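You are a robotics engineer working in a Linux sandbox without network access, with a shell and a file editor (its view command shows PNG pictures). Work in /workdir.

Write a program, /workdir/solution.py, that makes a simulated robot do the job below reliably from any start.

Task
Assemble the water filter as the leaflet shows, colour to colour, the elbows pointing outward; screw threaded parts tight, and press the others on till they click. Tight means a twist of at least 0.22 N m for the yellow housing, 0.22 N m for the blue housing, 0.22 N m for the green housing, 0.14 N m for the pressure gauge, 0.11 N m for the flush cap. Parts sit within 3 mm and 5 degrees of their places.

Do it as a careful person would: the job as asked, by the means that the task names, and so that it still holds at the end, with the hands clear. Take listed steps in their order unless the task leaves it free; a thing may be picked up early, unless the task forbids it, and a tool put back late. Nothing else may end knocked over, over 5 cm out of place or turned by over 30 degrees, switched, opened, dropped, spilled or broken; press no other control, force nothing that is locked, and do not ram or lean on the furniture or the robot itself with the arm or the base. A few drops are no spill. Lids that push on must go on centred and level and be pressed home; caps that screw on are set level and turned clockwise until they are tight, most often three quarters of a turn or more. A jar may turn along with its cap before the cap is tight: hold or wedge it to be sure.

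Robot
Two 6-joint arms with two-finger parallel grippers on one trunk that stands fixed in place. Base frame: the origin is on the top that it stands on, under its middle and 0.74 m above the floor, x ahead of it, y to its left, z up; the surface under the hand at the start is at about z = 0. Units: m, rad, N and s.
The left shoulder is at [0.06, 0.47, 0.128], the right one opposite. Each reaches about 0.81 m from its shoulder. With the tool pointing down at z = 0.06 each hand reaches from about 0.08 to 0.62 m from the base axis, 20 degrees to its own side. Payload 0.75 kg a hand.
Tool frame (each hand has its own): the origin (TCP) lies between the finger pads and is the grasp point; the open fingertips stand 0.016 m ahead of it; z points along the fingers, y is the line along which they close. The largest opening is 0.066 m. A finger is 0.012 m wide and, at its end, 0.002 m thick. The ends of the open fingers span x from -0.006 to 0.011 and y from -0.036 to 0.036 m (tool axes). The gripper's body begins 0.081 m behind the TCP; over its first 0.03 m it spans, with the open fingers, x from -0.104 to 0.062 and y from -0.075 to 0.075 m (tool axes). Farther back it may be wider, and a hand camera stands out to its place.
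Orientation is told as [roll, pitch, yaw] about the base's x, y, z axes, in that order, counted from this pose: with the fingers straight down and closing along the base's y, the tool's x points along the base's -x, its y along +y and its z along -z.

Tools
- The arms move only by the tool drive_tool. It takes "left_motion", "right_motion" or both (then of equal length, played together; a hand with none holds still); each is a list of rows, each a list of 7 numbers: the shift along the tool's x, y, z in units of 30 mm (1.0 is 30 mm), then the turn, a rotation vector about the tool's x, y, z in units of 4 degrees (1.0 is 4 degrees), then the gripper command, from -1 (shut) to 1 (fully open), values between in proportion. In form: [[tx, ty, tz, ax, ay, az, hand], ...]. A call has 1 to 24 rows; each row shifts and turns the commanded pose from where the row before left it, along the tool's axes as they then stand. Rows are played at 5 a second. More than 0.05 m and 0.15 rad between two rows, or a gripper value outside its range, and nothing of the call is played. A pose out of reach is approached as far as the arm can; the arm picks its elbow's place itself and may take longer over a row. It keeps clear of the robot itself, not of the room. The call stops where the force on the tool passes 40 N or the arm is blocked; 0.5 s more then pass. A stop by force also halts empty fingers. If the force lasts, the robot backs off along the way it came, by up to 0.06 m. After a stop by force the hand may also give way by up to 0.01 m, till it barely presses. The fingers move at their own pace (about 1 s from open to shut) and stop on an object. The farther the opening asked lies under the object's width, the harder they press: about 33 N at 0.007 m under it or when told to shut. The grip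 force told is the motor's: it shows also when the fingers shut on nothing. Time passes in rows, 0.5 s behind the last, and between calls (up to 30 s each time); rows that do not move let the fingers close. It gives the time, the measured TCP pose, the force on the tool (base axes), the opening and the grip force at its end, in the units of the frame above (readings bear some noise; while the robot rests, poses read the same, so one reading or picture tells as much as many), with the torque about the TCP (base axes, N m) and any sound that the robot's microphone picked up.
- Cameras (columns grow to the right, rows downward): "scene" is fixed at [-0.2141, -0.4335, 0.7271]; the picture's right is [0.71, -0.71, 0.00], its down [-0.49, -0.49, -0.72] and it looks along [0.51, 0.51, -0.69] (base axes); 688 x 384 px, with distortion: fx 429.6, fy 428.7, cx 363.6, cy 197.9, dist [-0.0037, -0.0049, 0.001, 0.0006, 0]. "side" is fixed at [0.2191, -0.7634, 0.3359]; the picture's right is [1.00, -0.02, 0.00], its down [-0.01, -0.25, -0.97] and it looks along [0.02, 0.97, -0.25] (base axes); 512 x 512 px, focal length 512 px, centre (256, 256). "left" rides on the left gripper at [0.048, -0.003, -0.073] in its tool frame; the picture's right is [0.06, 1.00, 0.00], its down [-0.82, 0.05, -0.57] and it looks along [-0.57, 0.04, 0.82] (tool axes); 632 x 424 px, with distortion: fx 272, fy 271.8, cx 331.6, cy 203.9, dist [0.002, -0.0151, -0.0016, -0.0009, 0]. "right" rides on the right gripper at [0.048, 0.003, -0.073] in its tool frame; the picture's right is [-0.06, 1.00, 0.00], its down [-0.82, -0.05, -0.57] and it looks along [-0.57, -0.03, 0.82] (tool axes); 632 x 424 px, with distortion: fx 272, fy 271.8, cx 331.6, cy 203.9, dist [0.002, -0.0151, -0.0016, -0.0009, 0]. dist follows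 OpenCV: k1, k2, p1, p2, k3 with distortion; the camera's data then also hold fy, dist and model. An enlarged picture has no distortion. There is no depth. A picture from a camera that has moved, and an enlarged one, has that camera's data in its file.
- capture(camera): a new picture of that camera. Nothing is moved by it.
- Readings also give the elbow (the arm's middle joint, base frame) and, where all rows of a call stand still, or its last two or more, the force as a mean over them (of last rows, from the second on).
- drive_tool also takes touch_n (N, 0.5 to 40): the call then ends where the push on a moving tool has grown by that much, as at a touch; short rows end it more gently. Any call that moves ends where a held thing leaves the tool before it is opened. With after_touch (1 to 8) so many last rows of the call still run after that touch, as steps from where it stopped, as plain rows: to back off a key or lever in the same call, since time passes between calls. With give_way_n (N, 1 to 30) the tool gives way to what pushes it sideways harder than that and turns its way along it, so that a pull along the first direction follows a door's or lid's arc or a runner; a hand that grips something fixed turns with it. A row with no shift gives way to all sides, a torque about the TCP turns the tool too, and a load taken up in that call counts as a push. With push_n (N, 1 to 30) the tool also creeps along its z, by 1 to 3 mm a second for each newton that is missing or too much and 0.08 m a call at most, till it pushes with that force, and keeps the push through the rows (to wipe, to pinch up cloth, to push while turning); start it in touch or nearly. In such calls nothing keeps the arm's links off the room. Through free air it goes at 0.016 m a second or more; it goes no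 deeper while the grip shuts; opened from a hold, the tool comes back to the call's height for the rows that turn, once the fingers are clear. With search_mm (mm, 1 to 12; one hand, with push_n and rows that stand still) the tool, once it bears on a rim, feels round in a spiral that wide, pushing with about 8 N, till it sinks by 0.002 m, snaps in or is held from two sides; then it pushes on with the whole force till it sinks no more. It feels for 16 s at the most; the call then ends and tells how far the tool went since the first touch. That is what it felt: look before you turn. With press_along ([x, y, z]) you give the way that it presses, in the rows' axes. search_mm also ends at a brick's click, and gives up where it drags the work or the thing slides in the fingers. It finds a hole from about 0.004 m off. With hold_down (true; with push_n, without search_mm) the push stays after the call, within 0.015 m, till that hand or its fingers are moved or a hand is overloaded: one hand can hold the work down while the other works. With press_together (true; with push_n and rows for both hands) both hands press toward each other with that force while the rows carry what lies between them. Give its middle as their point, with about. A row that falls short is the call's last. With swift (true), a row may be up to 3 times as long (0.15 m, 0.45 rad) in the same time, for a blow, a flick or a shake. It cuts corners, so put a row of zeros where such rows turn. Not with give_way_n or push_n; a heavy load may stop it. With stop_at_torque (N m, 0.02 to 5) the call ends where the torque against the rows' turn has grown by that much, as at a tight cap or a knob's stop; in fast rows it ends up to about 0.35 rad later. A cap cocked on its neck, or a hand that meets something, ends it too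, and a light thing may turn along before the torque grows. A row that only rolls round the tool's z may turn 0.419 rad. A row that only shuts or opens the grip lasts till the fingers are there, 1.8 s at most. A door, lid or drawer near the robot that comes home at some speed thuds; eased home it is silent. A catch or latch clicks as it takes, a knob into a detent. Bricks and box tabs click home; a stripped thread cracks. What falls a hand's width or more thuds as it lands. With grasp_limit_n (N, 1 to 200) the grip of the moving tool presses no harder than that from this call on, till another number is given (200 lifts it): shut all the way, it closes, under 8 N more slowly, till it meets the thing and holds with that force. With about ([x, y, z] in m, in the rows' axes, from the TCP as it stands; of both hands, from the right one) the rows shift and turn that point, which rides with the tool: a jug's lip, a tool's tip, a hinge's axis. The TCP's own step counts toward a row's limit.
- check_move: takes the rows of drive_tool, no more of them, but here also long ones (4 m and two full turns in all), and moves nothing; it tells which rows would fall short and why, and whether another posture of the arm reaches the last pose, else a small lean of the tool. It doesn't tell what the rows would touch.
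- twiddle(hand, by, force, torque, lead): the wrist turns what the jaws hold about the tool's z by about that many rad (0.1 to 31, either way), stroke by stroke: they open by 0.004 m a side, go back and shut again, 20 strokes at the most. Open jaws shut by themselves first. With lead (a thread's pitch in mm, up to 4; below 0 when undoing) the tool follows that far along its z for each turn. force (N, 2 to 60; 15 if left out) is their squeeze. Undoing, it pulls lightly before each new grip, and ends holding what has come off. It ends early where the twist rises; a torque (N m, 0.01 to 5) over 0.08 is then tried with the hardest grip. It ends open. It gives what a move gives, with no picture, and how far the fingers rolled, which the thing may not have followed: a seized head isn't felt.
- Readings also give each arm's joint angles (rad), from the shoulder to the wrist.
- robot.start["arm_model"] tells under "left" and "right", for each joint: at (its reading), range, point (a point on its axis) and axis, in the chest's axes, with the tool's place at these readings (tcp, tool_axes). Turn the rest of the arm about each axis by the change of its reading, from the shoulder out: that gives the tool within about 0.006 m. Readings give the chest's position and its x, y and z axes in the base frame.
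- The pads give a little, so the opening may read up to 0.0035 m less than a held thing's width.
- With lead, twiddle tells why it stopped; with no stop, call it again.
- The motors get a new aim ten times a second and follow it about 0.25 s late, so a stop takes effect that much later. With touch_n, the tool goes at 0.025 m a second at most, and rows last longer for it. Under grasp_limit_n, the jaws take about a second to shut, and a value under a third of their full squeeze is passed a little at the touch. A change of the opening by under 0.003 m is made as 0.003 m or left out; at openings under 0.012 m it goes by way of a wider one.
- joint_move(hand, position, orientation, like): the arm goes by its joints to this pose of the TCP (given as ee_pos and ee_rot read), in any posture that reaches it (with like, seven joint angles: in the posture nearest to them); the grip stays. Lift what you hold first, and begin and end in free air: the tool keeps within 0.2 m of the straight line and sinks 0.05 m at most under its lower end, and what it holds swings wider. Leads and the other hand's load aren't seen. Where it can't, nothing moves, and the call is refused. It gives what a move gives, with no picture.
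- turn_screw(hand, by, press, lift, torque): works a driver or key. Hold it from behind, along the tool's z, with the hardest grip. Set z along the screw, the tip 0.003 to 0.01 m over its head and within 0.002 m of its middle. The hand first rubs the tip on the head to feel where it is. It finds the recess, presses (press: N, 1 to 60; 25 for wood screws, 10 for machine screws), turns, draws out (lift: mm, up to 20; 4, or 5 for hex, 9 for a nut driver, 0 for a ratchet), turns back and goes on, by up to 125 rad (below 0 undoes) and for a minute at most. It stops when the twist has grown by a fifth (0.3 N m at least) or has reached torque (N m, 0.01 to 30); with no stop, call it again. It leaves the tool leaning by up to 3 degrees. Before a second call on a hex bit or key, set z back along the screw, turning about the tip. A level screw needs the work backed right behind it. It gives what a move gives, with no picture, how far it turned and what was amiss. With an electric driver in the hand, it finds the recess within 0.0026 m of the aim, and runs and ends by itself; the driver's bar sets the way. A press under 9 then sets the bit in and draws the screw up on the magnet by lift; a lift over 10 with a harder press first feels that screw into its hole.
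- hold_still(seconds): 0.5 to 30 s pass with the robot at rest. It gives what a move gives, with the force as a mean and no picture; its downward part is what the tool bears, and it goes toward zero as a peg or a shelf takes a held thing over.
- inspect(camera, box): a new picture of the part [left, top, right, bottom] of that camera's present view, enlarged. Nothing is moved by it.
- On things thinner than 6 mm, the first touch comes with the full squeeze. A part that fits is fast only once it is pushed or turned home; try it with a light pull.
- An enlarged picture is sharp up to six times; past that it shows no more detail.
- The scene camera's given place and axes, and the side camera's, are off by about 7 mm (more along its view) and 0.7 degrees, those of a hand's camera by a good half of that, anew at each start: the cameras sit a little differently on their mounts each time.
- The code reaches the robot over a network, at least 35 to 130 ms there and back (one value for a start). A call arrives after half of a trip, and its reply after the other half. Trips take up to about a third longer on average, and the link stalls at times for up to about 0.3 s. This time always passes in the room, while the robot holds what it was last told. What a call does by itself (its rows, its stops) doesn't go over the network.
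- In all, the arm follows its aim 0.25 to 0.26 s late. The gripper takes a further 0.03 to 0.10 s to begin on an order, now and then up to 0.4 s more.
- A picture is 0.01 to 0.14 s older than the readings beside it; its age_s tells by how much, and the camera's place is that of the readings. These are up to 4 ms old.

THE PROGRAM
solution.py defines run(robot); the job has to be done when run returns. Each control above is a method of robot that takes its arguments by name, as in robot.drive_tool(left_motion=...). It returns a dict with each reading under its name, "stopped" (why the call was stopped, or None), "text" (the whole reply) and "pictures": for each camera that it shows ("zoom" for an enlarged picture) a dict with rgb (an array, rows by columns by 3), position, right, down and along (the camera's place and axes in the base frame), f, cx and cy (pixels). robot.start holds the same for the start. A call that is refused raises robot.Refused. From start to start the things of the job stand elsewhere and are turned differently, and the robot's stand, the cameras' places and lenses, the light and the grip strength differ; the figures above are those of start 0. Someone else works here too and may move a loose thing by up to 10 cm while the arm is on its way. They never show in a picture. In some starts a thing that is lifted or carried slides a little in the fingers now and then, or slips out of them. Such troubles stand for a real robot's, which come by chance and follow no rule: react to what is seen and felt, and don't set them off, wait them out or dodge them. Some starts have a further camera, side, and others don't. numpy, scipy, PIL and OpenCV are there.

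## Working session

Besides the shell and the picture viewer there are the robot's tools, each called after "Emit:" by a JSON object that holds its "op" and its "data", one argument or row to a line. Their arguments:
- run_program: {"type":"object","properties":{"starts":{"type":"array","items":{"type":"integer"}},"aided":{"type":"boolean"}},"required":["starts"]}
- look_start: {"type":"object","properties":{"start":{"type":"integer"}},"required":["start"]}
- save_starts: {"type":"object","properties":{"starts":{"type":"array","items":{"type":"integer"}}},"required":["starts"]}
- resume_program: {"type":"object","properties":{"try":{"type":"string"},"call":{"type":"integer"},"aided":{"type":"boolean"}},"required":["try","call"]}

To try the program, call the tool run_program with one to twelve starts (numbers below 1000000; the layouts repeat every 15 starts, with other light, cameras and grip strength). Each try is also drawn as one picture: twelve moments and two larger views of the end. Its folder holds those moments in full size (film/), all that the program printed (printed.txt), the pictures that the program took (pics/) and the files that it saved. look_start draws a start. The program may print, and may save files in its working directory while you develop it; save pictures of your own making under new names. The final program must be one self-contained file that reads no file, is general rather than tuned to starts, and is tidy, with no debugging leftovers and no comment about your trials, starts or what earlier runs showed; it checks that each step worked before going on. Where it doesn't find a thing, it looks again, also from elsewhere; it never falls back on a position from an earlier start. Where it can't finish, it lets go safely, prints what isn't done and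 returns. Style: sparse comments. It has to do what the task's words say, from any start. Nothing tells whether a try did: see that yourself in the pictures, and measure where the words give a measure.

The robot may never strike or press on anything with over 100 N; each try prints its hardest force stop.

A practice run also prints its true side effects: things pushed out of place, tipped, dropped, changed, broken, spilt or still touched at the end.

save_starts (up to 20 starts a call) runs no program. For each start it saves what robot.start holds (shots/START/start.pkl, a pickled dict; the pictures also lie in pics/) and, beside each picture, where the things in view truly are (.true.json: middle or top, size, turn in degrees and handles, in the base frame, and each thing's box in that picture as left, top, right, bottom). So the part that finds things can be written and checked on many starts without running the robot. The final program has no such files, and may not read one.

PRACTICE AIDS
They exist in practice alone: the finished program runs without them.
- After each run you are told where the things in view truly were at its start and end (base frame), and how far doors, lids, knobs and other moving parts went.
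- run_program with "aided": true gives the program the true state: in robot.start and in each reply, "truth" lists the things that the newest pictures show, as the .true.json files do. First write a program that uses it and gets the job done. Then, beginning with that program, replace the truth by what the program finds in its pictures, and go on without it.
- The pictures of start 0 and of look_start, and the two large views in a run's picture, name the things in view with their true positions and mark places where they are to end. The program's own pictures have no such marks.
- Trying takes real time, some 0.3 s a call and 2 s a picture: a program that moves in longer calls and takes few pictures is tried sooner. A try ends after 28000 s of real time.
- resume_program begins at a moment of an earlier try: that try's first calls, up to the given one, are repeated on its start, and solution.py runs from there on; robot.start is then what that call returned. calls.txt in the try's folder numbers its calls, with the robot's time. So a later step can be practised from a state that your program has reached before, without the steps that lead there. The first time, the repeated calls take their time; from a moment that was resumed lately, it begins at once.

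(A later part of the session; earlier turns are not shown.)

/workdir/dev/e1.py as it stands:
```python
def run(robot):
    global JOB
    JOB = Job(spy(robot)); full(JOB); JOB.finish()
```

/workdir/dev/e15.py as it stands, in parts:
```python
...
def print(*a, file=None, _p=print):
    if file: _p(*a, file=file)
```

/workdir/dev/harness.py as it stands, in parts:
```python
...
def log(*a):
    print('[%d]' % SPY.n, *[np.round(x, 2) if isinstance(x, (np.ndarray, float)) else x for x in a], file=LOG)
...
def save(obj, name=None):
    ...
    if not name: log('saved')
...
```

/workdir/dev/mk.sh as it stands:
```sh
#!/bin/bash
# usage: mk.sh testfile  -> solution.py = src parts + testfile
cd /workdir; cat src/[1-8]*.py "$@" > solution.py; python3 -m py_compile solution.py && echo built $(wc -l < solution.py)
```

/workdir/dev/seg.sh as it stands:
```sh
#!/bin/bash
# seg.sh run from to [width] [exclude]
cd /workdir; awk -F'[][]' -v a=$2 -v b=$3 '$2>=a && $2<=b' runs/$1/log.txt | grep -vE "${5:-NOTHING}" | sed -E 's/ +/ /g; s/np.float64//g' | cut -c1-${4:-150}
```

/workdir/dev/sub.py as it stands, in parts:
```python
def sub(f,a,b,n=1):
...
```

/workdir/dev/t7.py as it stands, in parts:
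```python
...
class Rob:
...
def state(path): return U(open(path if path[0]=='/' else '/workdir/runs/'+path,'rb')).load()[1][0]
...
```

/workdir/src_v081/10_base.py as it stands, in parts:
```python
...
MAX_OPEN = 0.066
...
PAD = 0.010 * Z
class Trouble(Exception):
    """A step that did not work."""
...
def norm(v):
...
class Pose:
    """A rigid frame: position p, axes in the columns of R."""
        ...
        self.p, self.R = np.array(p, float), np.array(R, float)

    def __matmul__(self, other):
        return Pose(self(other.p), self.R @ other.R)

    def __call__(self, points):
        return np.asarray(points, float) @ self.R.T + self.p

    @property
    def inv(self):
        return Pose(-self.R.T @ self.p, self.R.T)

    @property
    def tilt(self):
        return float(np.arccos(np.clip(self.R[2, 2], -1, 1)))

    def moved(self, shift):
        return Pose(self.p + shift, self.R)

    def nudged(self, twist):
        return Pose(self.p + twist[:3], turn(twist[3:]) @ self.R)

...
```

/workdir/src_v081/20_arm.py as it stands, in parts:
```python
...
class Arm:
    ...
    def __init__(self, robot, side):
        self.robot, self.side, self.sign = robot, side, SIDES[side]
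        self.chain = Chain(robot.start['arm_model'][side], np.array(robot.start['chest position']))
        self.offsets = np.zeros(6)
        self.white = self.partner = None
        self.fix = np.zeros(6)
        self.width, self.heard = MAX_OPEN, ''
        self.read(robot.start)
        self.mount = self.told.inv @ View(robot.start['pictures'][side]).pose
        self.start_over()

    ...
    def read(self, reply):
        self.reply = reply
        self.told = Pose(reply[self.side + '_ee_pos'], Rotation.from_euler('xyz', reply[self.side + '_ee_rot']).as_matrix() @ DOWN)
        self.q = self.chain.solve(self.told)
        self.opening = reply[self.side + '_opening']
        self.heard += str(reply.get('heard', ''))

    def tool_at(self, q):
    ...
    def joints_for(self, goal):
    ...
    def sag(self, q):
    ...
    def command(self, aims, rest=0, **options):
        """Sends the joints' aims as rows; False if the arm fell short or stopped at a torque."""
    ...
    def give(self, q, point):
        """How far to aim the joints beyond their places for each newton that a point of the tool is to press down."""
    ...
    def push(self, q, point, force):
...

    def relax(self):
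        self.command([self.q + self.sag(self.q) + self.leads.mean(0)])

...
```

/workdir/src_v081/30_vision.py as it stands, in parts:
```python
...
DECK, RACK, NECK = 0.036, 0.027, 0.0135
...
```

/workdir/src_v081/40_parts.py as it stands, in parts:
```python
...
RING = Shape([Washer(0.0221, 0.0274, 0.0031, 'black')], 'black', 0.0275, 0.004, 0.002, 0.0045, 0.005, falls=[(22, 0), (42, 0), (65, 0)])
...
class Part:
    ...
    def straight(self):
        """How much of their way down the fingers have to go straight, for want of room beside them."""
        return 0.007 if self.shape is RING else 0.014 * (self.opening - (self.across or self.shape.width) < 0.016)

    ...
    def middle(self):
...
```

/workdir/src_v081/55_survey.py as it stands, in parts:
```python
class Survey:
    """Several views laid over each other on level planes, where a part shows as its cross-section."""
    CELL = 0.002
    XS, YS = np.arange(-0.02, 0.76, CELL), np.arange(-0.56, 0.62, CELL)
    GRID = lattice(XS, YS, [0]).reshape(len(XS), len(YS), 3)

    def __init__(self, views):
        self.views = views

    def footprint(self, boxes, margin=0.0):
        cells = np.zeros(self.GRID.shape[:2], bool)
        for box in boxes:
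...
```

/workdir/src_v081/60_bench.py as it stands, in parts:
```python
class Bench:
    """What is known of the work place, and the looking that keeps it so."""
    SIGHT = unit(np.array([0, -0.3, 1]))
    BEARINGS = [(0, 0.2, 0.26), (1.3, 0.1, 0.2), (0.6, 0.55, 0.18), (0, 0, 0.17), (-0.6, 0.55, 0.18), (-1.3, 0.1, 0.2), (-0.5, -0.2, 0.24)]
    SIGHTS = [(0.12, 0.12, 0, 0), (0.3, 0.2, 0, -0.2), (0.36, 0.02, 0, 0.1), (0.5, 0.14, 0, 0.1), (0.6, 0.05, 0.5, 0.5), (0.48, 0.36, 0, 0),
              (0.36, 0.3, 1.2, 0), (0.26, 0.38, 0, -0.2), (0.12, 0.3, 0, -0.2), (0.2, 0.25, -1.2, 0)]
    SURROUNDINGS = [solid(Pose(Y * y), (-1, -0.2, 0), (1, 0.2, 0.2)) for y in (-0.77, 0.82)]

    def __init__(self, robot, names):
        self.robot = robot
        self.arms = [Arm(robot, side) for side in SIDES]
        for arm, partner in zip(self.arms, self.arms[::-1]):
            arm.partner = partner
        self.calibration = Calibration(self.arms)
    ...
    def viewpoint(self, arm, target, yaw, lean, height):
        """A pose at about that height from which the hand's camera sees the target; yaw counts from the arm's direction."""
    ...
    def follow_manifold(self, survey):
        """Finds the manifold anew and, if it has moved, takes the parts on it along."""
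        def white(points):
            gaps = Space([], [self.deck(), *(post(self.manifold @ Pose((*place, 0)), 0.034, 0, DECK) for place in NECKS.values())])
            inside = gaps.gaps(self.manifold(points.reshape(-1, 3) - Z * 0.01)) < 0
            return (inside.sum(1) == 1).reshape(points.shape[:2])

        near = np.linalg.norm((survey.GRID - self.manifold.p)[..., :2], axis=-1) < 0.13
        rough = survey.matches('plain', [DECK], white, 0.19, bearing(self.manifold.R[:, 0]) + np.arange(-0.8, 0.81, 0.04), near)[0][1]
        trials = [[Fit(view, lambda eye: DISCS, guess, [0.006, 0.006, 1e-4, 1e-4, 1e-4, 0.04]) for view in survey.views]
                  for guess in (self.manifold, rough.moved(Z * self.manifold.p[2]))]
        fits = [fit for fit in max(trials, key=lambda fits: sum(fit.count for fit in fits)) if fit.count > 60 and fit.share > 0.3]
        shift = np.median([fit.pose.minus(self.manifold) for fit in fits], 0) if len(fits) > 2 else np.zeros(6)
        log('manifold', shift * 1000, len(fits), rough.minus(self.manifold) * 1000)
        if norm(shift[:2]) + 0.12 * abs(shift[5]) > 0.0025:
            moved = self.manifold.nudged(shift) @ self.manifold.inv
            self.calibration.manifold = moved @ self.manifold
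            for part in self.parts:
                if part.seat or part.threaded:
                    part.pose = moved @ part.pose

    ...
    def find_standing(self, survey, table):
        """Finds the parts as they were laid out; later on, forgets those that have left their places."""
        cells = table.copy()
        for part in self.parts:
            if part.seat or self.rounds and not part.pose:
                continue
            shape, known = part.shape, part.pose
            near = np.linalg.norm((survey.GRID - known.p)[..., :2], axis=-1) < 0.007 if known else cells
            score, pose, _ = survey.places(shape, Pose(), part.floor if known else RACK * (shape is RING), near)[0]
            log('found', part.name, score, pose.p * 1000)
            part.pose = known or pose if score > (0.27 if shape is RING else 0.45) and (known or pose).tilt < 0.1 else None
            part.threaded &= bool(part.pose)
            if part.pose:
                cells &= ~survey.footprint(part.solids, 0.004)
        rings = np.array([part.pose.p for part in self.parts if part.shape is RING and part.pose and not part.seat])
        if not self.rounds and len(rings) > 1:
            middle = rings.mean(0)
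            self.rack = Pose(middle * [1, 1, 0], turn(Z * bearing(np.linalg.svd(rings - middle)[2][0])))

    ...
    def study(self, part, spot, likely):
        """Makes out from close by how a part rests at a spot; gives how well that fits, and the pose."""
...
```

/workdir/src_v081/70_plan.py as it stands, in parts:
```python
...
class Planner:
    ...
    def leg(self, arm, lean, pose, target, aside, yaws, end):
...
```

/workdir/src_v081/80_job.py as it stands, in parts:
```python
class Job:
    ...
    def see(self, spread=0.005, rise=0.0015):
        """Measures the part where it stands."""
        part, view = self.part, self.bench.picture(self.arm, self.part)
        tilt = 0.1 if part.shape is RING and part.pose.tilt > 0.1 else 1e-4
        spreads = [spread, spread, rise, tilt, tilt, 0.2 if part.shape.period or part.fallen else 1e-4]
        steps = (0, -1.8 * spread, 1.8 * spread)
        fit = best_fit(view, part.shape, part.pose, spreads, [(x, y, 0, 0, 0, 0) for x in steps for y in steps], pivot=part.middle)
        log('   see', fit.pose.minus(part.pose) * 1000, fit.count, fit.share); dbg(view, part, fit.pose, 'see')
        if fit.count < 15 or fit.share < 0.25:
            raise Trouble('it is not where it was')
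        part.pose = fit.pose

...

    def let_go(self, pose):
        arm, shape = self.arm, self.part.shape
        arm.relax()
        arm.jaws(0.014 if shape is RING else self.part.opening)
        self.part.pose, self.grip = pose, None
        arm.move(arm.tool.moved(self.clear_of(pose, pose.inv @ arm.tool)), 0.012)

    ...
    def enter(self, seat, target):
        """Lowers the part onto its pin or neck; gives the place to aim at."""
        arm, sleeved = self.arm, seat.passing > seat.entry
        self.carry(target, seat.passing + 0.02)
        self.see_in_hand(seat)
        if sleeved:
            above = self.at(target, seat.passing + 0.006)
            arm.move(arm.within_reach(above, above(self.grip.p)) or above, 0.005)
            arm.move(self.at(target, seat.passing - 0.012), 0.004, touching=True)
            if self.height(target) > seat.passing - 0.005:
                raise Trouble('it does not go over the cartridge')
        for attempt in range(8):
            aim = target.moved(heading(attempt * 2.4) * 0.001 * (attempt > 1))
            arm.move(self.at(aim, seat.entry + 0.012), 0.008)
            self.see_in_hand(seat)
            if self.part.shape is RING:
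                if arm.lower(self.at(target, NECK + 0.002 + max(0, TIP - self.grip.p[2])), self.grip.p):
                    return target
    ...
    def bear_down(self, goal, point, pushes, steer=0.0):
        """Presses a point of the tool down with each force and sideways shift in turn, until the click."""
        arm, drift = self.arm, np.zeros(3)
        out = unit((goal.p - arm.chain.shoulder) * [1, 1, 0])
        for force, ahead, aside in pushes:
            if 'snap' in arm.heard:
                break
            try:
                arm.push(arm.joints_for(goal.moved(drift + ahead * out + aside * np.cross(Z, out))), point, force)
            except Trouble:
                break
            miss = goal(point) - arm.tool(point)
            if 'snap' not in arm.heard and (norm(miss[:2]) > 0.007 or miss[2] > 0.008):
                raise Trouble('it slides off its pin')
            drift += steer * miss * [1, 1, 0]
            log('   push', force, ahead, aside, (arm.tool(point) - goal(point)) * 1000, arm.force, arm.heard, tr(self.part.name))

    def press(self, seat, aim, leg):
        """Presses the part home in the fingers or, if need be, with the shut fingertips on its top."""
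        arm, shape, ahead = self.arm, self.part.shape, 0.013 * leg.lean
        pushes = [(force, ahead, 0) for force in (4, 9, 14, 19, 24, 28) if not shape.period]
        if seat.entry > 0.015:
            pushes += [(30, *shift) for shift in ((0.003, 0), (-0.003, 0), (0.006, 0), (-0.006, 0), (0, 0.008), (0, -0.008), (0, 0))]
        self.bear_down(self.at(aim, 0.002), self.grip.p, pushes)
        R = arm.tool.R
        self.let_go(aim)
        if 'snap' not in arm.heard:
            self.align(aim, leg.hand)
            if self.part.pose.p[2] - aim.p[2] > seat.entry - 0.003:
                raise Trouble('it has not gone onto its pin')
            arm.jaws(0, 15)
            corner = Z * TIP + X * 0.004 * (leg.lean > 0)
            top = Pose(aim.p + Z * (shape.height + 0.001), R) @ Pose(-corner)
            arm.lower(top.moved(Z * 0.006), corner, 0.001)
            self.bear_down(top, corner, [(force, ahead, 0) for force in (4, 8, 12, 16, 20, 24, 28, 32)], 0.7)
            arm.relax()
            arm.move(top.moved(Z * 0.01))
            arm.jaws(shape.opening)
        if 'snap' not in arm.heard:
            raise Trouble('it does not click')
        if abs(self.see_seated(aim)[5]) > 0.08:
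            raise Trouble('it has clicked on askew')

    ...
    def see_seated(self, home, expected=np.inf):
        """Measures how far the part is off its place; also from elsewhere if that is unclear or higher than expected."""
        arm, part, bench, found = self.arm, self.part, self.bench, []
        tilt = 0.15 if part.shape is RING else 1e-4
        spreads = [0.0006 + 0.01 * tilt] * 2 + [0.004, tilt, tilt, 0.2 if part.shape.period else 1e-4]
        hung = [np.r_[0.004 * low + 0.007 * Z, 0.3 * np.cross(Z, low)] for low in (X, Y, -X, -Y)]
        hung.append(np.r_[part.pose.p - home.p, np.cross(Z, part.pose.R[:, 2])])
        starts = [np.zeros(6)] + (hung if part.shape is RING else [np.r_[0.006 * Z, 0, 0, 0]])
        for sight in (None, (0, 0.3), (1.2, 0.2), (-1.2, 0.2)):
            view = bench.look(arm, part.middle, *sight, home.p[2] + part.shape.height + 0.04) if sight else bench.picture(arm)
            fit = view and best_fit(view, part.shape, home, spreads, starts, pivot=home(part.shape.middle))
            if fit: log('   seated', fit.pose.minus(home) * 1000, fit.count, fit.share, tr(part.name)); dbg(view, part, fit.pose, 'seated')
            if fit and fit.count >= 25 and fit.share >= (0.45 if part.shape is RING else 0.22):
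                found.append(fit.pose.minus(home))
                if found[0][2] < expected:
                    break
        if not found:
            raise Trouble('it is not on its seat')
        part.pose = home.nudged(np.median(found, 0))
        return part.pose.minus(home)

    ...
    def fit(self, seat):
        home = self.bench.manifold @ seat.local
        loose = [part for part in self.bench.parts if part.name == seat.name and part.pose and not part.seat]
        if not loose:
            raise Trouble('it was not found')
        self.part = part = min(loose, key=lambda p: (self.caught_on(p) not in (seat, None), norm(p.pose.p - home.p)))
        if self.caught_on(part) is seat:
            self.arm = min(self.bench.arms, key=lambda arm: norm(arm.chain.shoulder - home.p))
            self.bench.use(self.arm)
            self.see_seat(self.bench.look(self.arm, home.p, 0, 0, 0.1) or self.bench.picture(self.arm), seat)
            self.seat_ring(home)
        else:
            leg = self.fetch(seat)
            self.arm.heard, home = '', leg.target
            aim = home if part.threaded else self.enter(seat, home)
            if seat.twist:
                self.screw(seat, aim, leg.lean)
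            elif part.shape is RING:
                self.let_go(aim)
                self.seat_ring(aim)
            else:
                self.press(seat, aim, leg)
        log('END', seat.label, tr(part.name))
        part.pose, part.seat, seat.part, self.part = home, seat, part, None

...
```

```bash
cd /workdir && grep -n "STEP orange" runs/081_start73/log.txt; n=$(grep "STEP orange" runs/081_start73/log.txt | head -1 | sed -E 's/\[([0-9]+)\].*/\1/'); dev/seg.sh 081_start73 $n $((n+60)) 170 "lower|push"; python3 - <<'E'
import glob,re,collections,numpy as np
D=collections.defaultdict(list)
for f in sorted(glob.glob('/workdir/runs/0[78][019]_*/log.txt')):
    name=None
    for l in open(f):
        if ' STEP ' in l: name=l.split('STEP ')[1].strip()
        if ' see [' in l:
            c,s=l.split(']')[-1].split()
            k=' '.join(name.split()[:2]) if name.startswith(('seal','vent')) else name.split()[-1]
            D[k].append((float(s),int(c),f.split('/')[-2][4:]))
for k,v in D.items():
    z=np.array([a[0] for a in v]); print(k,len(z),np.round(np.percentile(z,[0,5,50,95,100]),2),sorted(v)[:8])
E
```

```text
524:[784] STEP orange elbow
562:[900] STEP orange elbow
[784] seated [ 0.04 -0.07 -0.45 -0. 0. 20.99] 66 0.46 [([0.24, 0.103, 0.051], 91.0, 0)]
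[784] END tap grip [([0.24, 0.103, 0.051], 91.0, 0)]
[784] saved
[784] STEP orange elbow
[784] direct 2.97 [((0.92), 'left', 0.3), ((1.72), 'left', 0.45), ((2.39), 'left', 0.15), ((2.48), 'left', 0.45)]
[787] plan 2.97 2.0 left 0.15 0.0 [238.37 163.3 35.38] 0.0
[789] see [ -2.68 -0.09 -0.24 0. -0. 219.43] 70 0.38
[791] see [ 1.1 -0.9 -1.86 -0. -0. 153.33] 81 0.45
[793] at grip [ 0.65 0.1 -0.35]
[794] shut 19.4 [ 1.07 0. -0.22 0. 3.63 -1.31]
[796] in hand [ -0.59 0.08 0.27 0.54 -7.85 -16.87] 62 0.36 62 66
[798] in hand [-0.19 0.05 -0.41 -1.35 -6.71 36.99] 40 0.23 40 44
[798] fix [ 1.1 -0.6 -0.25 0.17 -1.12 -1.37] 81 1.0
[800] in hand [-0.13 0.24 0.08 -5.81 -0.68 9.17] 39 0.23 39 42
[800] fix [-0.2 -0.11 0.1 0.21 -0.21 -0.32] 69 1.0
[803] touch [ 0.13 -0.29 9.48] [ 0.5 -2. 3. ] [([0.243, 0.16, 0.064], 119.0, 1)]
[804] probe [-0.2 0.08 2.89] [ 1.31 -3.18 4.15] [([0.242, 0.16, 0.058], 119.0, 1)]
[808] seated [ -0.09 0.02 -0.18 -0. 0. 140.86] 42 0.23 [([0.242, 0.16, 0.056], 119.0, 0)]
[815] seated [ 0.12 0.01 0.39 -0. 0. 72.48] 43 0.23 [([0.242, 0.159, 0.056], 113.0, 0)]
[823] seated [ 0.47 0.17 -0.29 -0. 0. 88.4 ] 47 0.26 [([0.242, 0.159, 0.056], 111.0, 0)]
[830] seated [ 0. -0.03 0.57 -0. 0. 123.7 ] 44 0.24 [([0.241, 0.159, 0.056], 110.0, 0)]
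[838] seated [ 0.05 -0.02 1.12 -0. 0. 120.23] 44 0.24 [([0.241, 0.159, 0.056], 104.0, 0)]
[844] TROUBLE orange elbow it does not point the right way [([0.24, 0.159, 0.056], 100.0, 0)]Traceback (most recent call last):
  File "<stdin>", line 9, in <module>
AttributeError: 'NoneType' object has no attribute 'startswith'
```

```bash
cd /workdir && python3 - <<'E'
import glob,re,collections,numpy as np
D=collections.defaultdict(list); S=collections.defaultdict(list)
for f in sorted(glob.glob('/workdir/runs/0[78][019]_*/log.txt')):
    name='x'
    for l in open(f):
        if ' STEP ' in l: name=l.split('STEP ')[1].strip()
        k=' '.join(name.split()[:2]) if name.startswith(('seal','vent','orange','teal')) else name.split()[-1]
        if ' see [' in l:
            c,s=l.split(']')[-1].split()
            D[k].append((float(s),int(c),f.split('/')[-2][9:]))
        if ' seated [' in l:
            c,s=l.split(']')[2].split()[:2]
            S[k].append((float(s),int(c),f.split('/')[-2][9:]))
for k,v in D.items():
    z=np.array([a[0] for a in v]); print(k,len(z),np.round(np.percentile(z,[0,5,50,95,100]),2),sorted(v)[:6])
for k,v in S.items():
    z=np.array([a[0] for a in v]); print('seated',k,len(z),np.round(np.percentile(z,[0,5,50,95,100]),2),sorted(v)[:7])
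E
for r in 081_start60 079_start45; do grep -nE "touch \[[^]]* 1[5-9]\.[0-9]+ *\]" runs/$r/log.txt | sed -E 's/ +/ /g'| cut -c1-150; done
```

```text
x 19 [0.41 0.47 0.83 1.   1.  ] [(0.41, 40, '35'), (0.48, 45, '35'), (0.52, 49, '35'), (0.59, 57, '35'), (0.65, 82, '35'), (0.67, 60, '35')]
seal ring 254 [0.37 0.86 0.9  0.95 0.99] [(0.37, 35, '32'), (0.39, 37, '32'), (0.43, 39, '30'), (0.63, 54, '30'), (0.83, 80, '50'), (0.83, 84, '63')]
cartridge 336 [0.23 0.37 0.48 0.61 0.84] [(0.23, 68, '71'), (0.24, 53, '33'), (0.24, 58, '33'), (0.26, 74, '33'), (0.28, 84, '71'), (0.32, 104, '33')]
housing 412 [0.28 0.61 0.79 0.92 0.95] [(0.28, 37, '53'), (0.33, 43, '53'), (0.35, 46, '53'), (0.36, 48, '53'), (0.38, 50, '53'), (0.46, 59, '33')]
vent cap 270 [0.   0.78 0.96 1.   1.  ] [(0.0, 0, '48'), (0.0, 0, '51'), (0.0, 0, '65'), (0.62, 45, '32'), (0.69, 50, '32'), (0.69, 50, '38')]
cap 110 [0.   0.43 0.87 1.   1.  ] [(0.0, 0, '30'), (0.0, 0, '42'), (0.13, 17, '30'), (0.13, 17, '30'), (0.32, 41, '30'), (0.43, 55, '30')]
gauge 88 [0.   0.13 0.53 0.65 0.75] [(0.0, 0, '60'), (0.0, 0, '64'), (0.0, 0, '72'), (0.07, 10, '53'), (0.11, 12, '60'), (0.16, 17, '60')]
grip 86 [0.   0.6  0.71 0.76 0.78] [(0.0, 0, '32'), (0.34, 47, '30'), (0.39, 52, '30'), (0.57, 83, '73'), (0.6, 91, '32'), (0.61, 88, '32')]
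orange elbow 92 [0.   0.47 0.68 0.78 0.82] [(0.0, 0, '59'), (0.35, 50, '73'), (0.38, 70, '73'), (0.39, 56, '73'), (0.45, 81, '73'), (0.48, 87, '64')]
teal elbow 171 [0.   0.51 0.68 0.8  0.92] [(0.0, 0, '33'), (0.0, 0, '67'), (0.0, 0, '69'), (0.33, 65, '56'), (0.47, 93, '60'), (0.49, 82, '42')]
seated seal ring 119 [0.51 0.53 0.68 0.83 0.85] [(0.51, 48, '45'), (0.51, 49, '53'), (0.52, 49, '30'), (0.52, 51, '30'), (0.52, 51, '64'), (0.53, 50, '46'), (0.53, 54, '70')]
seated cartridge 122 [0.2  0.27 0.39 0.5  0.56] [(0.2, 59, '42'), (0.22, 67, '65'), (0.23, 71, '50'), (0.24, 73, '32'), (0.25, 76, '71'), (0.26, 69, '50'), (0.27, 83, '46')]
seated housing 125 [0.62 0.7  0.82 0.9  0.95] [(0.62, 82, '41'), (0.67, 89, '41'), (0.67, 89, '44'), (0.68, 90, '71'), (0.69, 91, '60'), (0.7, 93, '48'), (0.7, 93, '67')]
seated vent cap 120 [0.28 0.86 0.97 1.   1.  ] [(0.28, 20, '64'), (0.29, 21, '64'), (0.32, 23, '64'), (0.67, 48, '64'), (0.81, 58, '32'), (0.86, 62, '42'), (0.86, 62, '64')]
seated cap 38 [0.34 0.39 0.6  0.74 0.74] [(0.34, 33, '38'), (0.39, 37, '50'), (0.39, 37, '72'), (0.4, 38, '64'), (0.43, 41, '48'), (0.43, 41, '63'), (0.43, 41, '73')]
seated grip 87 [0.24 0.34 0.47 0.53 0.65] [(0.24, 37, '42'), (0.28, 45, '57'), (0.32, 49, '42'), (0.32, 51, '50'), (0.34, 53, '50'), (0.34, 53, '50'), (0.38, 60, '72')]
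seated orange elbow 123 [0.23 0.54 0.62 0.67 0.7 ] [(0.23, 42, '73'), (0.23, 43, '73'), (0.24, 44, '73'), (0.24, 44, '73'), (0.26, 47, '73'), (0.53, 94, '73'), (0.54, 97, '73')]
seated gauge 35 [0.51 0.54 0.75 0.84 0.86] [(0.51, 75, '32'), (0.53, 80, '73'), (0.55, 82, '59'), (0.6, 89, '41'), (0.6, 89, '65'), (0.6, 89, '70'), (0.65, 98, '52')]
seated teal elbow 118 [0.12 0.14 0.57 0.6  0.61] [(0.12, 22, '60'), (0.12, 22, '60'), (0.13, 23, '60'), (0.13, 23, '60'), (0.13, 26, '60'), (0.14, 25, '60'), (0.14, 25, '60')]
123:[176] touch [-0.37 0.18 15.6 ] [ 0.9 -1. 3.1] [([0.212, 0.04, 0.101], -119.0, 0)]
150:[202] touch [ 0.51 0.13 15.99] [ 2.4 -6.4 -1.8] [([0.212, -0.052, 0.102], -129.0, 0)]
180:[235] touch [-1.86 2.88 16.35] [ 5.3 14.4 8.1] [([0.209, 0.134, 0.12], 14.0, 3)]
95:[159] touch [-0.21 -0.65 15.85] [ 0. -0.4 3.8] [([0.211, 0.131, 0.102], -96.0, 0)]
171:[237] touch [-1.88 2.16 16.91] [ 5.3 14.2 9.3] [([0.209, 0.135, 0.12], 13.0, 3)]
```

```bash
cd /workdir && dev/seg.sh 081_start60 212 262 170; dev/seg.sh 080_start60 225 245 170 | grep -E "touch|lower|turned" | head; dev/seg.sh 071_start30 200 400 170 | grep -E "touch" | head -8
```

```text
[215] see [2.22 1.98 0.98 0. 0. 0. ] 91 0.69
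[216] lower [-0.41 -0.02 1.43] [ 0.8 -2.37 -2.57 -1.04 6.14 4.85]
[217] see [ 0.28 -0.8 0.34 0. 0. 0. ] 82 0.62
[218] lower [-0.64 0.93 1.07] [ 4.33 -2.31 -0.39 -5.61 1.1 11.51]
[219] at grip [-1.4 1.1 -0.23]
[220] shut 52.1 [-0.38 0. -0.47 0. -1.92 -0. ]
[222] in hand [-0.28 0.61 -0.26 -1.15 -0.07 0. ] 68 0.52 68 69
[224] in hand [ 0.16 0.1 -0.33 -0.88 0.08 0. ] 76 0.58 76 76
[224] fix [ 1.4 -0.16 -0.63 -0.18 -0.84 -0.15] 10 0.71
[228] in hand [ 0.91 -0.02 -0.53 1. -0.25 -0. ] 68 0.52 68 75
[228] fix [ 1.18 0.05 0.02 -0.05 -0.19 0.15] 36 0.82
[229] lower [-3.48 0.39 -1.39] [ 4.2 -2.95 10.5 3.33 -5.03 -5.84]
[230] lower [-1.09 -0.48 -0.93] [ 2.84 -1.43 4.74 -3.23 -1.29 2.25]
[231] lower [ 0.11 -0.97 -0.82] [-0.07 1.03 -0.25 -1.53 2.74 1.95]
[232] lower [ 0.87 -0.8 -0.85] [ 0.38 -11.59 24.23 -4.35 -14.21 -0.83]
[233] lower [ 0.73 -1.34 -0.61] [-2.05 -4.46 10.05 -0.14 -3.45 4.85]
[234] lower [ 0.74 -1.1 -0.51] [ -1.46 7.54 -13.84 -0.4 12.11 -1.85]
[235] touch [-1.86 2.88 16.35] [ 5.3 14.4 8.1] [([0.209, 0.134, 0.12], 14.0, 3)]
[235] stroke 2.04 1.4
[237] turned True 0.09 [-5.7 -3.25 -4.46] [([0.212, 0.132, 0.108], -64.0, 0)]
[241] lower [ 0.66 -0.61 2.48] [-1.62 -3.44 -1.4 0.68 2.98 3.59]
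[242] lower [-0.1 -0.03 0.86] [ 1.12 1.03 -5.53 -3.39 4.37 -0.37]
[244] turned True 0.12 [-1.8 0.23 -1.41] [([0.212, 0.132, 0.108], -146.0, 0)]
[248] lower [ 0.45 -1.05 3.68] [-1.36 -2.54 -7.69 -0.4 10.21 -0.63]
[249] lower [-0.01 -0.92 -4.17] [-2.03 -0.91 15.21 5.21 -6.63 -1.61]
[250] lower [ 0.27 -0.74 1.17] [-0.34 -1.21 -2.36 -1.84 4.87 3.09]
[252] turned True 0.11 [-1.76 0.8 -2.11] [([0.212, 0.132, 0.107], 134.0, 0)]
[256] lower [ 0.28 -0.02 1.38] [-0.19 1.02 -6.6 -1.11 4.82 0.98]
[258] turned True 0.11 [-2.05 0.3 -1.88] [([0.212, 0.132, 0.106], 54.0, 0)]
[262] lower [-0.35 -1.24 1.77] [ 0.09 -4.52 1.77 -1.13 4.71 -3.2 ]
[230] lower [-2.68 0.3 -2.33] [ 3.17 4.88 -1.78 3.17 2.56 -8.73]
[231] lower [-0.74 0.27 -2.35] [ 1.85 9.21 -10.52 -1.29 5.65 1.03]
[232] lower [ 0.33 -0.8 -1.97] [ -0.29 -13.56 32.24 -1.45 -19.72 1.17]
[233] lower [ 0.72 -0.94 -1.97] [-0.15 -1.77 8.76 -3.06 -4.2 0.57]
[234] lower [ 1.04 -0.71 -2.06] [-1.73 -1.15 8.54 -0.66 -5.13 1.39]
[235] lower [ 1.31 -1.26 -1.97] [-0.62 1.58 1.85 -4.44 0.8 1.43]
[236] touch [-1.54 3.02 17.55] [-1.7 -0.9 6.2] [([0.209, 0.135, 0.12], 14.0, 2)]
[238] turned True 0.09 [-7.36 -3.34 -3.88] [([0.212, 0.132, 0.108], -65.0, 0)]
[242] lower [-0.14 -0.34 5.13] [ 0.37 -6.86 -3.42 -1.34 3.79 6.07]
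[243] lower [1.31 0.16 0.58] [-3.35 1.81 -4.1 4.47 1.17 0.01]
```

```bash
cd /workdir && cat > /tmp/look.py <<'E'
def run(robot):
    for cam in ('scene', 'side'):
        try:
            r = robot.capture(camera=cam)
        except robot.Refused as e: print(e); continue
        c = r['pictures'][cam]; d = np.array([0.21, 0.13, 0.2]) - c['position']; z = d @ c['along']
        u, v = c['cx'] + c['f'] * (d @ c['right']) / z, c['cy'] + c['f'] * (d @ c['down']) / z
        H, W = c['rgb'].shape[:2]; h = 0.45 * c['f'] / z / 2; w = h * W / H
        u = np.clip(u, w, W - w); v = np.clip(v, h, H - h)
        robot.inspect(camera=cam, box=[int(max(0, u - w)), int(max(0, v - h)), int(min(W, u + w)), int(min(H, v + h))])
    robot.capture(camera='left')
    print(robot.hold_still(seconds=0.5)['text'])
E
cp solution.py /tmp/keep_solution.py; cat src/10_base.py /tmp/look.py > solution.py
```

```text
(no output)
```

Emit:
{"op": "resume_program", "data": {
  "try": "081_start60",
  "call": 235,
  "aided": true
}}

```text
start 60: the program ran to its end; ended at 342 s after 6 calls; force stops 0; side effects: prefilter housing0 is still touched; picture: runs/082_start60/film.png
truly, at the start (base frame, m): seal ring middle [0.322, 0.096, 0.029], turned -92.0 degrees; seal ring middle [0.318, 0.008, 0.029], turned -92.0 degrees; seal ring middle [0.315, -0.08, 0.029], turned -92.0 degrees; yellow cartridge middle [0.307, 0.317, 0.05], turned -81.0 degrees; yellow housing middle [0.441, -0.24, 0.063], turned -72.0 degrees; vent cap middle [0.102, -0.147, 0.009], turned -88.0 degrees; blue cartridge middle [0.285, 0.393, 0.05], turned -59.0 degrees; blue housing middle [0.333, -0.197, 0.063], turned -58.0 degrees; vent cap middle [0.169, -0.155, 0.009], turned -122.0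 degrees; green cartridge middle [0.348, 0.255, 0.05], turned -99.0 degrees; green housing middle [0.239, -0.239, 0.063], turned -88.0 degrees; vent cap middle [0.109, -0.245, 0.009], turned -108.0 degrees; orange elbow middle [0.29, 0.249, 0.019], turned -155.0 degrees; teal elbow middle [0.128, 0.314, 0.019], turned 6.0 degrees; tap grip middle [0.189, 0.277, 0.015], turned -37.0 degrees; pressure gauge middle [0.04, 0.329, 0.016], turned -70.0 degrees
truly, at the end (base frame, m): seal ring middle [0.213, 0.132, 0.038], turned -154.0 degrees; seal ring middle [0.212, 0.04, 0.038], turned -171.0 degrees; seal ring middle [0.212, -0.053, 0.038], turned -20.0 degrees; yellow cartridge middle [0.212, 0.132, 0.086], turned -96.0 degrees; yellow housing middle [0.209, 0.134, 0.12], turned 14.0 degrees; vent cap middle [0.102, -0.147, 0.009], turned -88.0 degrees; blue cartridge middle [0.212, 0.04, 0.086], turned -119.0 degrees; blue housing middle [0.333, -0.197, 0.063], turned -58.0 degrees; vent cap middle [0.169, -0.155, 0.009], turned -122.0 degrees; green cartridge middle [0.212, -0.052, 0.086], turned -129.0 degrees; green housing middle [0.239, -0.239, 0.063], turned -88.0 degrees; vent cap middle [0.109, -0.245, 0.009], turned -108.0 degrees; orange elbow middle [0.29, 0.249, 0.019], turned -155.0 degrees; teal elbow middle [0.128, 0.314, 0.019], turned 6.0 degrees; tap grip middle [0.189, 0.277, 0.015], turned -37.0 degrees; pressure gauge middle [0.04, 0.329, 0.016], turned -70.0 degrees
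t: 342.3
left_ee_pos: [0.2942, 0.4891, 0.2959]
left_ee_rot: [-0.023, 0.025, 0.058]
left_ft_force: [5.7, -0.7, 3.9]
left_mean force: [4.89, 0.49, 3.7]
left_torque: [-0.05, 0.1, -0.02]
left_opening: 0.0518
left_finger_force: 0.3
left_joint angles: [-0.101, -0.368, 0.0, 1.717, 0.023, 1.819, -0.038]
left_elbow: [0.008, 0.465, 0.4291]
right_ee_pos: [0.207, 0.1341, 0.1681]
right_ee_rot: [-0.009, -0.473, 1.981]
right_ft_force: [5.0, 15.6, 7.0]
right_mean force: [4.79, 14.74, 8.75]
right_torque: [-0.36, 0.01, 0.01]
right_opening: 0.0521
right_finger_force: 30.4
right_joint angles: [1.234, 0.791, 0.0, 0.616, 0.314, 1.381, -0.749]
right_elbow: [0.144, -0.2291, 0.2968]
chest position: [0.0, 0.0001, 0.1281]
chest axes: [[1.0, 0.0, 0.0], [0.0, 1.0, 0.0], [0.0, 0.0, 1.0]]
```

```bash
cd /workdir && ls runs/082_start60/pics; python3 - <<'E'
from PIL import Image
import glob
fs=sorted(glob.glob('/workdir/runs/082_start60/pics/*zoom*.png'))+sorted(glob.glob('/workdir/runs/082_start60/pics/*left*.png'))[-1:]
ims=[Image.open(f).convert('RGB') for f in fs]; ims=[i.resize((int(i.width*520/i.height),520)) for i in ims]
o=Image.new('RGB',(sum(i.width for i in ims),520)); x=0
for i in ims: o.paste(i,(x,0)); x+=i.width
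o.save('/workdir/pics/h60.png'); print(o.size,fs)
E
```

```text
273_scene.json
273_scene.png
274_zoom.json
274_zoom.png
275_side.json
275_side.png
276_zoom.json
276_zoom.png
277_left.json
277_left.png
(2231, 520) ['/workdir/runs/082_start60/pics/274_zoom.png', '/workdir/runs/082_start60/pics/276_zoom.png', '/workdir/runs/082_start60/pics/277_left.png']
```

View /workdir/pics/h60.png

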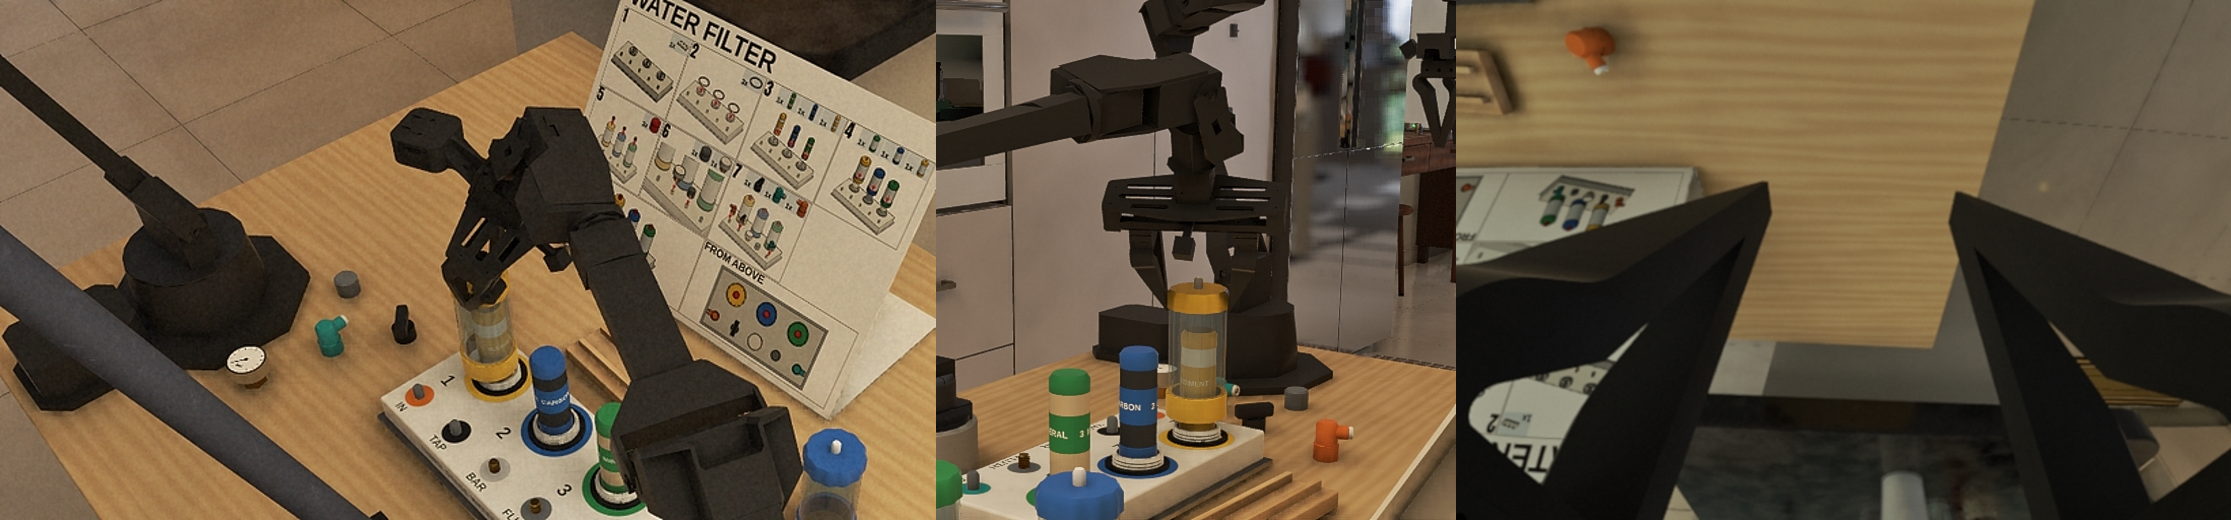

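```bash
cd /workdir/dev && python3 - <<'E'
from sub import sub
# 1 survey area
sub('55', "np.arange(-0.02, 0.76, CELL)", "np.arange(-0.14, 0.76, CELL)")
sub('60', "(0.12, 0.3, 0, -0.2), (0.2, 0.25, -1.2, 0)]", "(0.12, 0.3, 0, -0.2), (-0.02, 0.26, 0, -0.1), (0.2, 0.25, -1.2, 0)]")
# 2 click state
sub('20', "self.width, self.heard = MAX_OPEN, ''", "self.width, self.clicked = MAX_OPEN, False")
sub('20', "        self.heard += str(reply.get('heard', ''))\n", "        sound = str(reply.get('heard', ''))\n        self.clicked = (self.clicked or 'snap' in sound) and 'pop' not in sound\n")
sub('20', """    def relax(self):
        self.command([self.q + self.sag(self.q) + self.leads.mean(0)])""", """    def relax(self, force=0):
        self.command([self.q + self.sag(self.q) + self.leads.mean(0) + force * self.give(self.q, PAD)])""")
sub('80', """    def let_go(self, pose):
        arm, shape = self.arm, self.part.shape
        arm.relax()""", """    def let_go(self, pose, force=0):
        arm, shape = self.arm, self.part.shape
        arm.relax(force)""")
sub('80', "if 'snap' in arm.heard:", "if arm.clicked:")
sub('80', "if 'snap' not in arm.heard and (", "if not arm.clicked and (")
sub('80', "arm.force, arm.heard, tr", "arm.force, arm.clicked, tr")
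sub('80', """        self.let_go(aim)
        if 'snap' not in arm.heard:
""", """        self.let_go(aim, 5 * arm.clicked)
        if not arm.clicked:
""")
sub('80', """        if 'snap' not in arm.heard:
            raise Trouble('it does not click')
        if abs(self.see_seated(aim)[5]) > 0.08:
            raise Trouble('it has clicked on askew')
""", """        if not arm.clicked:
            raise Trouble('it does not click')
        off = self.see_seated(aim, 0.003)
        if off[2] > 0.004 or abs(off[5]) > 0.08:
            raise Trouble('it does not sit right')
""")
sub('80', "self.arm.heard, home = '', leg.target", "self.arm.clicked, home = False, leg.target")
# 3 parts left on the manifold
sub('40', """    @property
    def opening(self):""", """    @property
    def on_manifold(self):
        return bool(self.pose) and self.floor > DECK - 0.004

    @property
    def opening(self):""")
sub('60', "if part.seat or part.threaded:", "if part.on_manifold:")
sub('60', """            part.pose = known or pose if score > (0.27 if shape is RING else 0.45) and (known or pose).tilt < 0.1 else None
            part.threaded &= bool(part.pose)
""", """            needed = 0.27 if shape is RING else 0.68 if shape.period > np.pi and not known else 0.45
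            if score > needed and (known or pose).tilt < 0.1:
                part.pose = known or pose
            elif part.on_manifold and shape is not RING:
                spot = Pose((*part.middle[:2], part.floor))
                score, pose = self.study(part, spot, spot.inv @ known)
                part.pose = pose if score > 0.33 else None
            else:
                part.pose = None
            part.threaded = part.threaded and bool(part.pose) and norm(part.pose.p - known.p) < 0.006
""")
sub('80', """            if sleeved:
                return aim
            arm.push(""", """            if sleeved:
                return aim
            if first > seat.entry + 0.005:
                raise Trouble('something is on its seat')
            arm.push(""")
# 4, 5, 6
sub('40', "0.014 * (self.opening", "0.021 * (self.opening")
sub('80', "if fit.count < 15 or fit.share < 0.25:", "if fit.count < (15 if fit.share > 0.25 else 50):")
sub('80', "fit.share >= (0.45 if part.shape is RING else 0.22):", "fit.share >= (0.42 if part.shape is RING or part.shape.period > np.pi else 0.22):")
E
cd ..; grep -n "heard" src/*.py dev/e1*.py dev/exp.py; dev/mk.sh dev/harness.py dev/exp.py dev/e1.py; cat dev/dry.py | head -30; cat > /tmp/t.py <<'E'
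import sys; sys.path.insert(0,'/workdir/dev')
from t7 import *
import glob
j=state(sorted(glob.glob('/workdir/runs/081_start60/state_*.pkl'))[0]); b=j.bench; b.surveyed=False
for a in b.arms:
    print(a.chain.range)
    for s in [(-0.02,0.26,0,-0.1),(0.12,0.3,0,-0.2),(0.12,0.12,0,0),(-0.02,0.2,0,0),(-0.04,0.3,0,-0.2)]:
        for dy in (0,.24,-.29):
            try:
                p=b.viewpoint(a,np.array([s[0],s[1]*a.sign,.03]),(s[2]+dy)*a.sign,s[3],.25); print(a.side,s,np.round(p.p,3),np.round(a.joints_for(p),2))
            except Trouble as e: print(a.side,s,e)
E
cd dev; python3 /tmp/t.py
```

```text
src/20_arm.py:74:        sound = str(reply.get('heard', ''))
built 1963
from ds import *
log=print
class Dry:
    def __init__(s,st):
        s.start=pickle.load(open(f'/workdir/shots/{st}/start.pkl','rb'));s.st=dict(s.start);s.st['stopped']=None;s.rows=0;s.calls=0
    def drive_tool(s,**k):
        s.calls+=1
        for h in SIDES:
            if h+'_motion' in k:
                P=Pose(s.st[h+'_ee_pos'],Rotation.from_euler('xyz',s.st[h+'_ee_rot']).as_matrix()@DOWN)
                P=s.st.get(h+'cmd',P)
                for r in k[h+'_motion']:
                    r=np.array(r);assert norm(r[:3])*.03<=.05 and np.radians(norm(r[3:6])*4)<=.15,r
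                    P=P@Pose(r[:3]*.03,turn(np.radians(r[3:6]*4)));s.rows+=1
                s.st[h+'cmd']=P
                s.st[h+'_ee_pos']=P.p-Z*.008;s.st[h+'_ee_rot']=Rotation.from_matrix(P.R@DOWN).as_euler('xyz');s.st[h+'_opening']=(r[6]+1)/2*.066
        return dict(s.st)
if __name__=='__main__':
  for st in (0,6):
    rb=Dry(st);b=Bench(rb)
    b.find_manifold=lambda:search_manifold(View(rb.start['pictures']['scene']))
    class V: pose=Pose()
    b.picture=lambda a:V;b.calibrate=lambda *a:True
    import lib;lib.search_manifold=lambda v,f=search_manifold:Pose() if v is V else f(v);lib.log=print
    t=time.time();b.start_up();print(time.time()-t,rb.calls,rb.rows)
[[-3.0543  3.0543]
 [-1.8151  1.2217]
 [ 0.0349  3.1067]
 [-3.0543  3.0543]
 [-1.8326  2.1991]
 [-3.0543  3.0543]]
left (-0.02, 0.26, 0, -0.1) [-0.013  0.286  0.25 ] [ 1.92 -0.46  1.95  0.02  1.79  0.06]
left (-0.02, 0.26, 0, -0.1) [-0.019  0.287  0.25 ] [ 1.93 -0.46  1.95  0.05  1.78  0.31]
left (-0.02, 0.26, 0, -0.1) [-0.006  0.283  0.25 ] [ 1.92 -0.47  1.95 -0.01  1.78 -0.25]
left (0.12, 0.3, 0, -0.2) [0.116 0.303 0.25 ] [ 1.22 -0.47  1.96  0.03  1.88  0.06]
left (0.12, 0.3, 0, -0.2) [0.115 0.302 0.25 ] [ 1.18 -0.47  1.96  0.07  1.87  0.26]
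left (0.12, 0.3, 0, -0.2) [0.117 0.304 0.25 ] [ 1.27 -0.48  1.97 -0.02  1.87 -0.2 ]
left (0.12, 0.12, 0, 0) [0.109 0.169 0.25 ] [ 1.39 -0.18  1.69  0.02  1.65  0.05]
left (0.12, 0.12, 0, 0) [0.098 0.165 0.25 ] [ 1.43 -0.17  1.69  0.02  1.65  0.33]
left (0.12, 0.12, 0, 0) [0.123 0.17  0.25 ] [ 1.34 -0.17  1.69  0.02  1.65 -0.28]
left (-0.02, 0.2, 0, 0) [-0.009  0.249  0.25 ] [ 1.85 -0.42  1.91  0.02  1.68  0.06]
left (-0.02, 0.2, 0, 0) [-0.02  0.25  0.25] [ 1.9  -0.41  1.9   0.02  1.68  0.35]
left (-0.02, 0.2, 0, 0) [0.005 0.243 0.25 ] [ 1.79 -0.41  1.91  0.02  1.68 -0.3 ]
left (-0.04, 0.3, 0, -0.2) [-0.04   0.305  0.25 ] [ 2.09 -0.42  1.92  0.02  1.86  0.06]
left (-0.04, 0.3, 0, -0.2) [-0.041  0.305  0.25 ] [ 2.06 -0.42  1.92  0.07  1.86  0.27]
left (-0.04, 0.3, 0, -0.2) [-0.039  0.305  0.25 ] [ 2.13 -0.42  1.93 -0.03  1.86 -0.2 ]
[[-3.0543  3.0543]
 [-1.8151  1.2217]
 [ 0.0349  3.1067]
 [-3.0543  3.0543]
 [-1.8326  2.1991]
 [-3.0543  3.0543]]
right (-0.02, 0.26, 0, -0.1) [-0.012 -0.284  0.25 ] [ 1.96 -0.45  1.94 -0.01  1.73  0.06]
right (-0.02, 0.26, 0, -0.1) [-0.018 -0.285  0.25 ] [ 1.96 -0.45  1.94  0.01  1.73  0.31]
right (-0.02, 0.26, 0, -0.1) [-0.006 -0.281  0.25 ] [ 1.95 -0.45  1.95 -0.04  1.73 -0.24]
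right (0.12, 0.3, 0, -0.2) [ 0.118 -0.303  0.25 ] [ 1.25 -0.46  1.96 -0.01  1.82  0.06]
right (0.12, 0.3, 0, -0.2) [ 0.117 -0.302  0.25 ] [ 1.21 -0.46  1.96  0.03  1.82  0.26]
right (0.12, 0.3, 0, -0.2) [ 0.119 -0.303  0.25 ] [ 1.3  -0.47  1.97 -0.06  1.82 -0.19]
right (0.12, 0.12, 0, 0) [ 0.11  -0.168  0.25 ] [ 1.42 -0.17  1.69 -0.01  1.6   0.06]
right (0.12, 0.12, 0, 0) [ 0.099 -0.164  0.25 ] [ 1.46 -0.16  1.68 -0.01  1.6   0.33]
right (0.12, 0.12, 0, 0) [ 0.124 -0.168  0.25 ] [ 1.38 -0.16  1.68 -0.01  1.6  -0.28]
right (-0.02, 0.2, 0, 0) [-0.008 -0.247  0.25 ] [ 1.88 -0.41  1.91 -0.01  1.62  0.06]
right (-0.02, 0.2, 0, 0) [-0.019 -0.248  0.25 ] [ 1.93 -0.4   1.9  -0.01  1.62  0.35]
right (-0.02, 0.2, 0, 0) [ 0.005 -0.241  0.25 ] [ 1.82 -0.4   1.9  -0.01  1.62 -0.29]
right (-0.04, 0.3, 0, -0.2) [-0.04  -0.303  0.25 ] [ 2.12 -0.41  1.92 -0.01  1.81  0.06]
right (-0.04, 0.3, 0, -0.2) [-0.04  -0.303  0.25 ] [ 2.09 -0.41  1.92  0.03  1.8   0.27]
right (-0.04, 0.3, 0, -0.2) [-0.039 -0.303  0.25 ] [ 2.17 -0.41  1.92 -0.06  1.8  -0.2 ]
```

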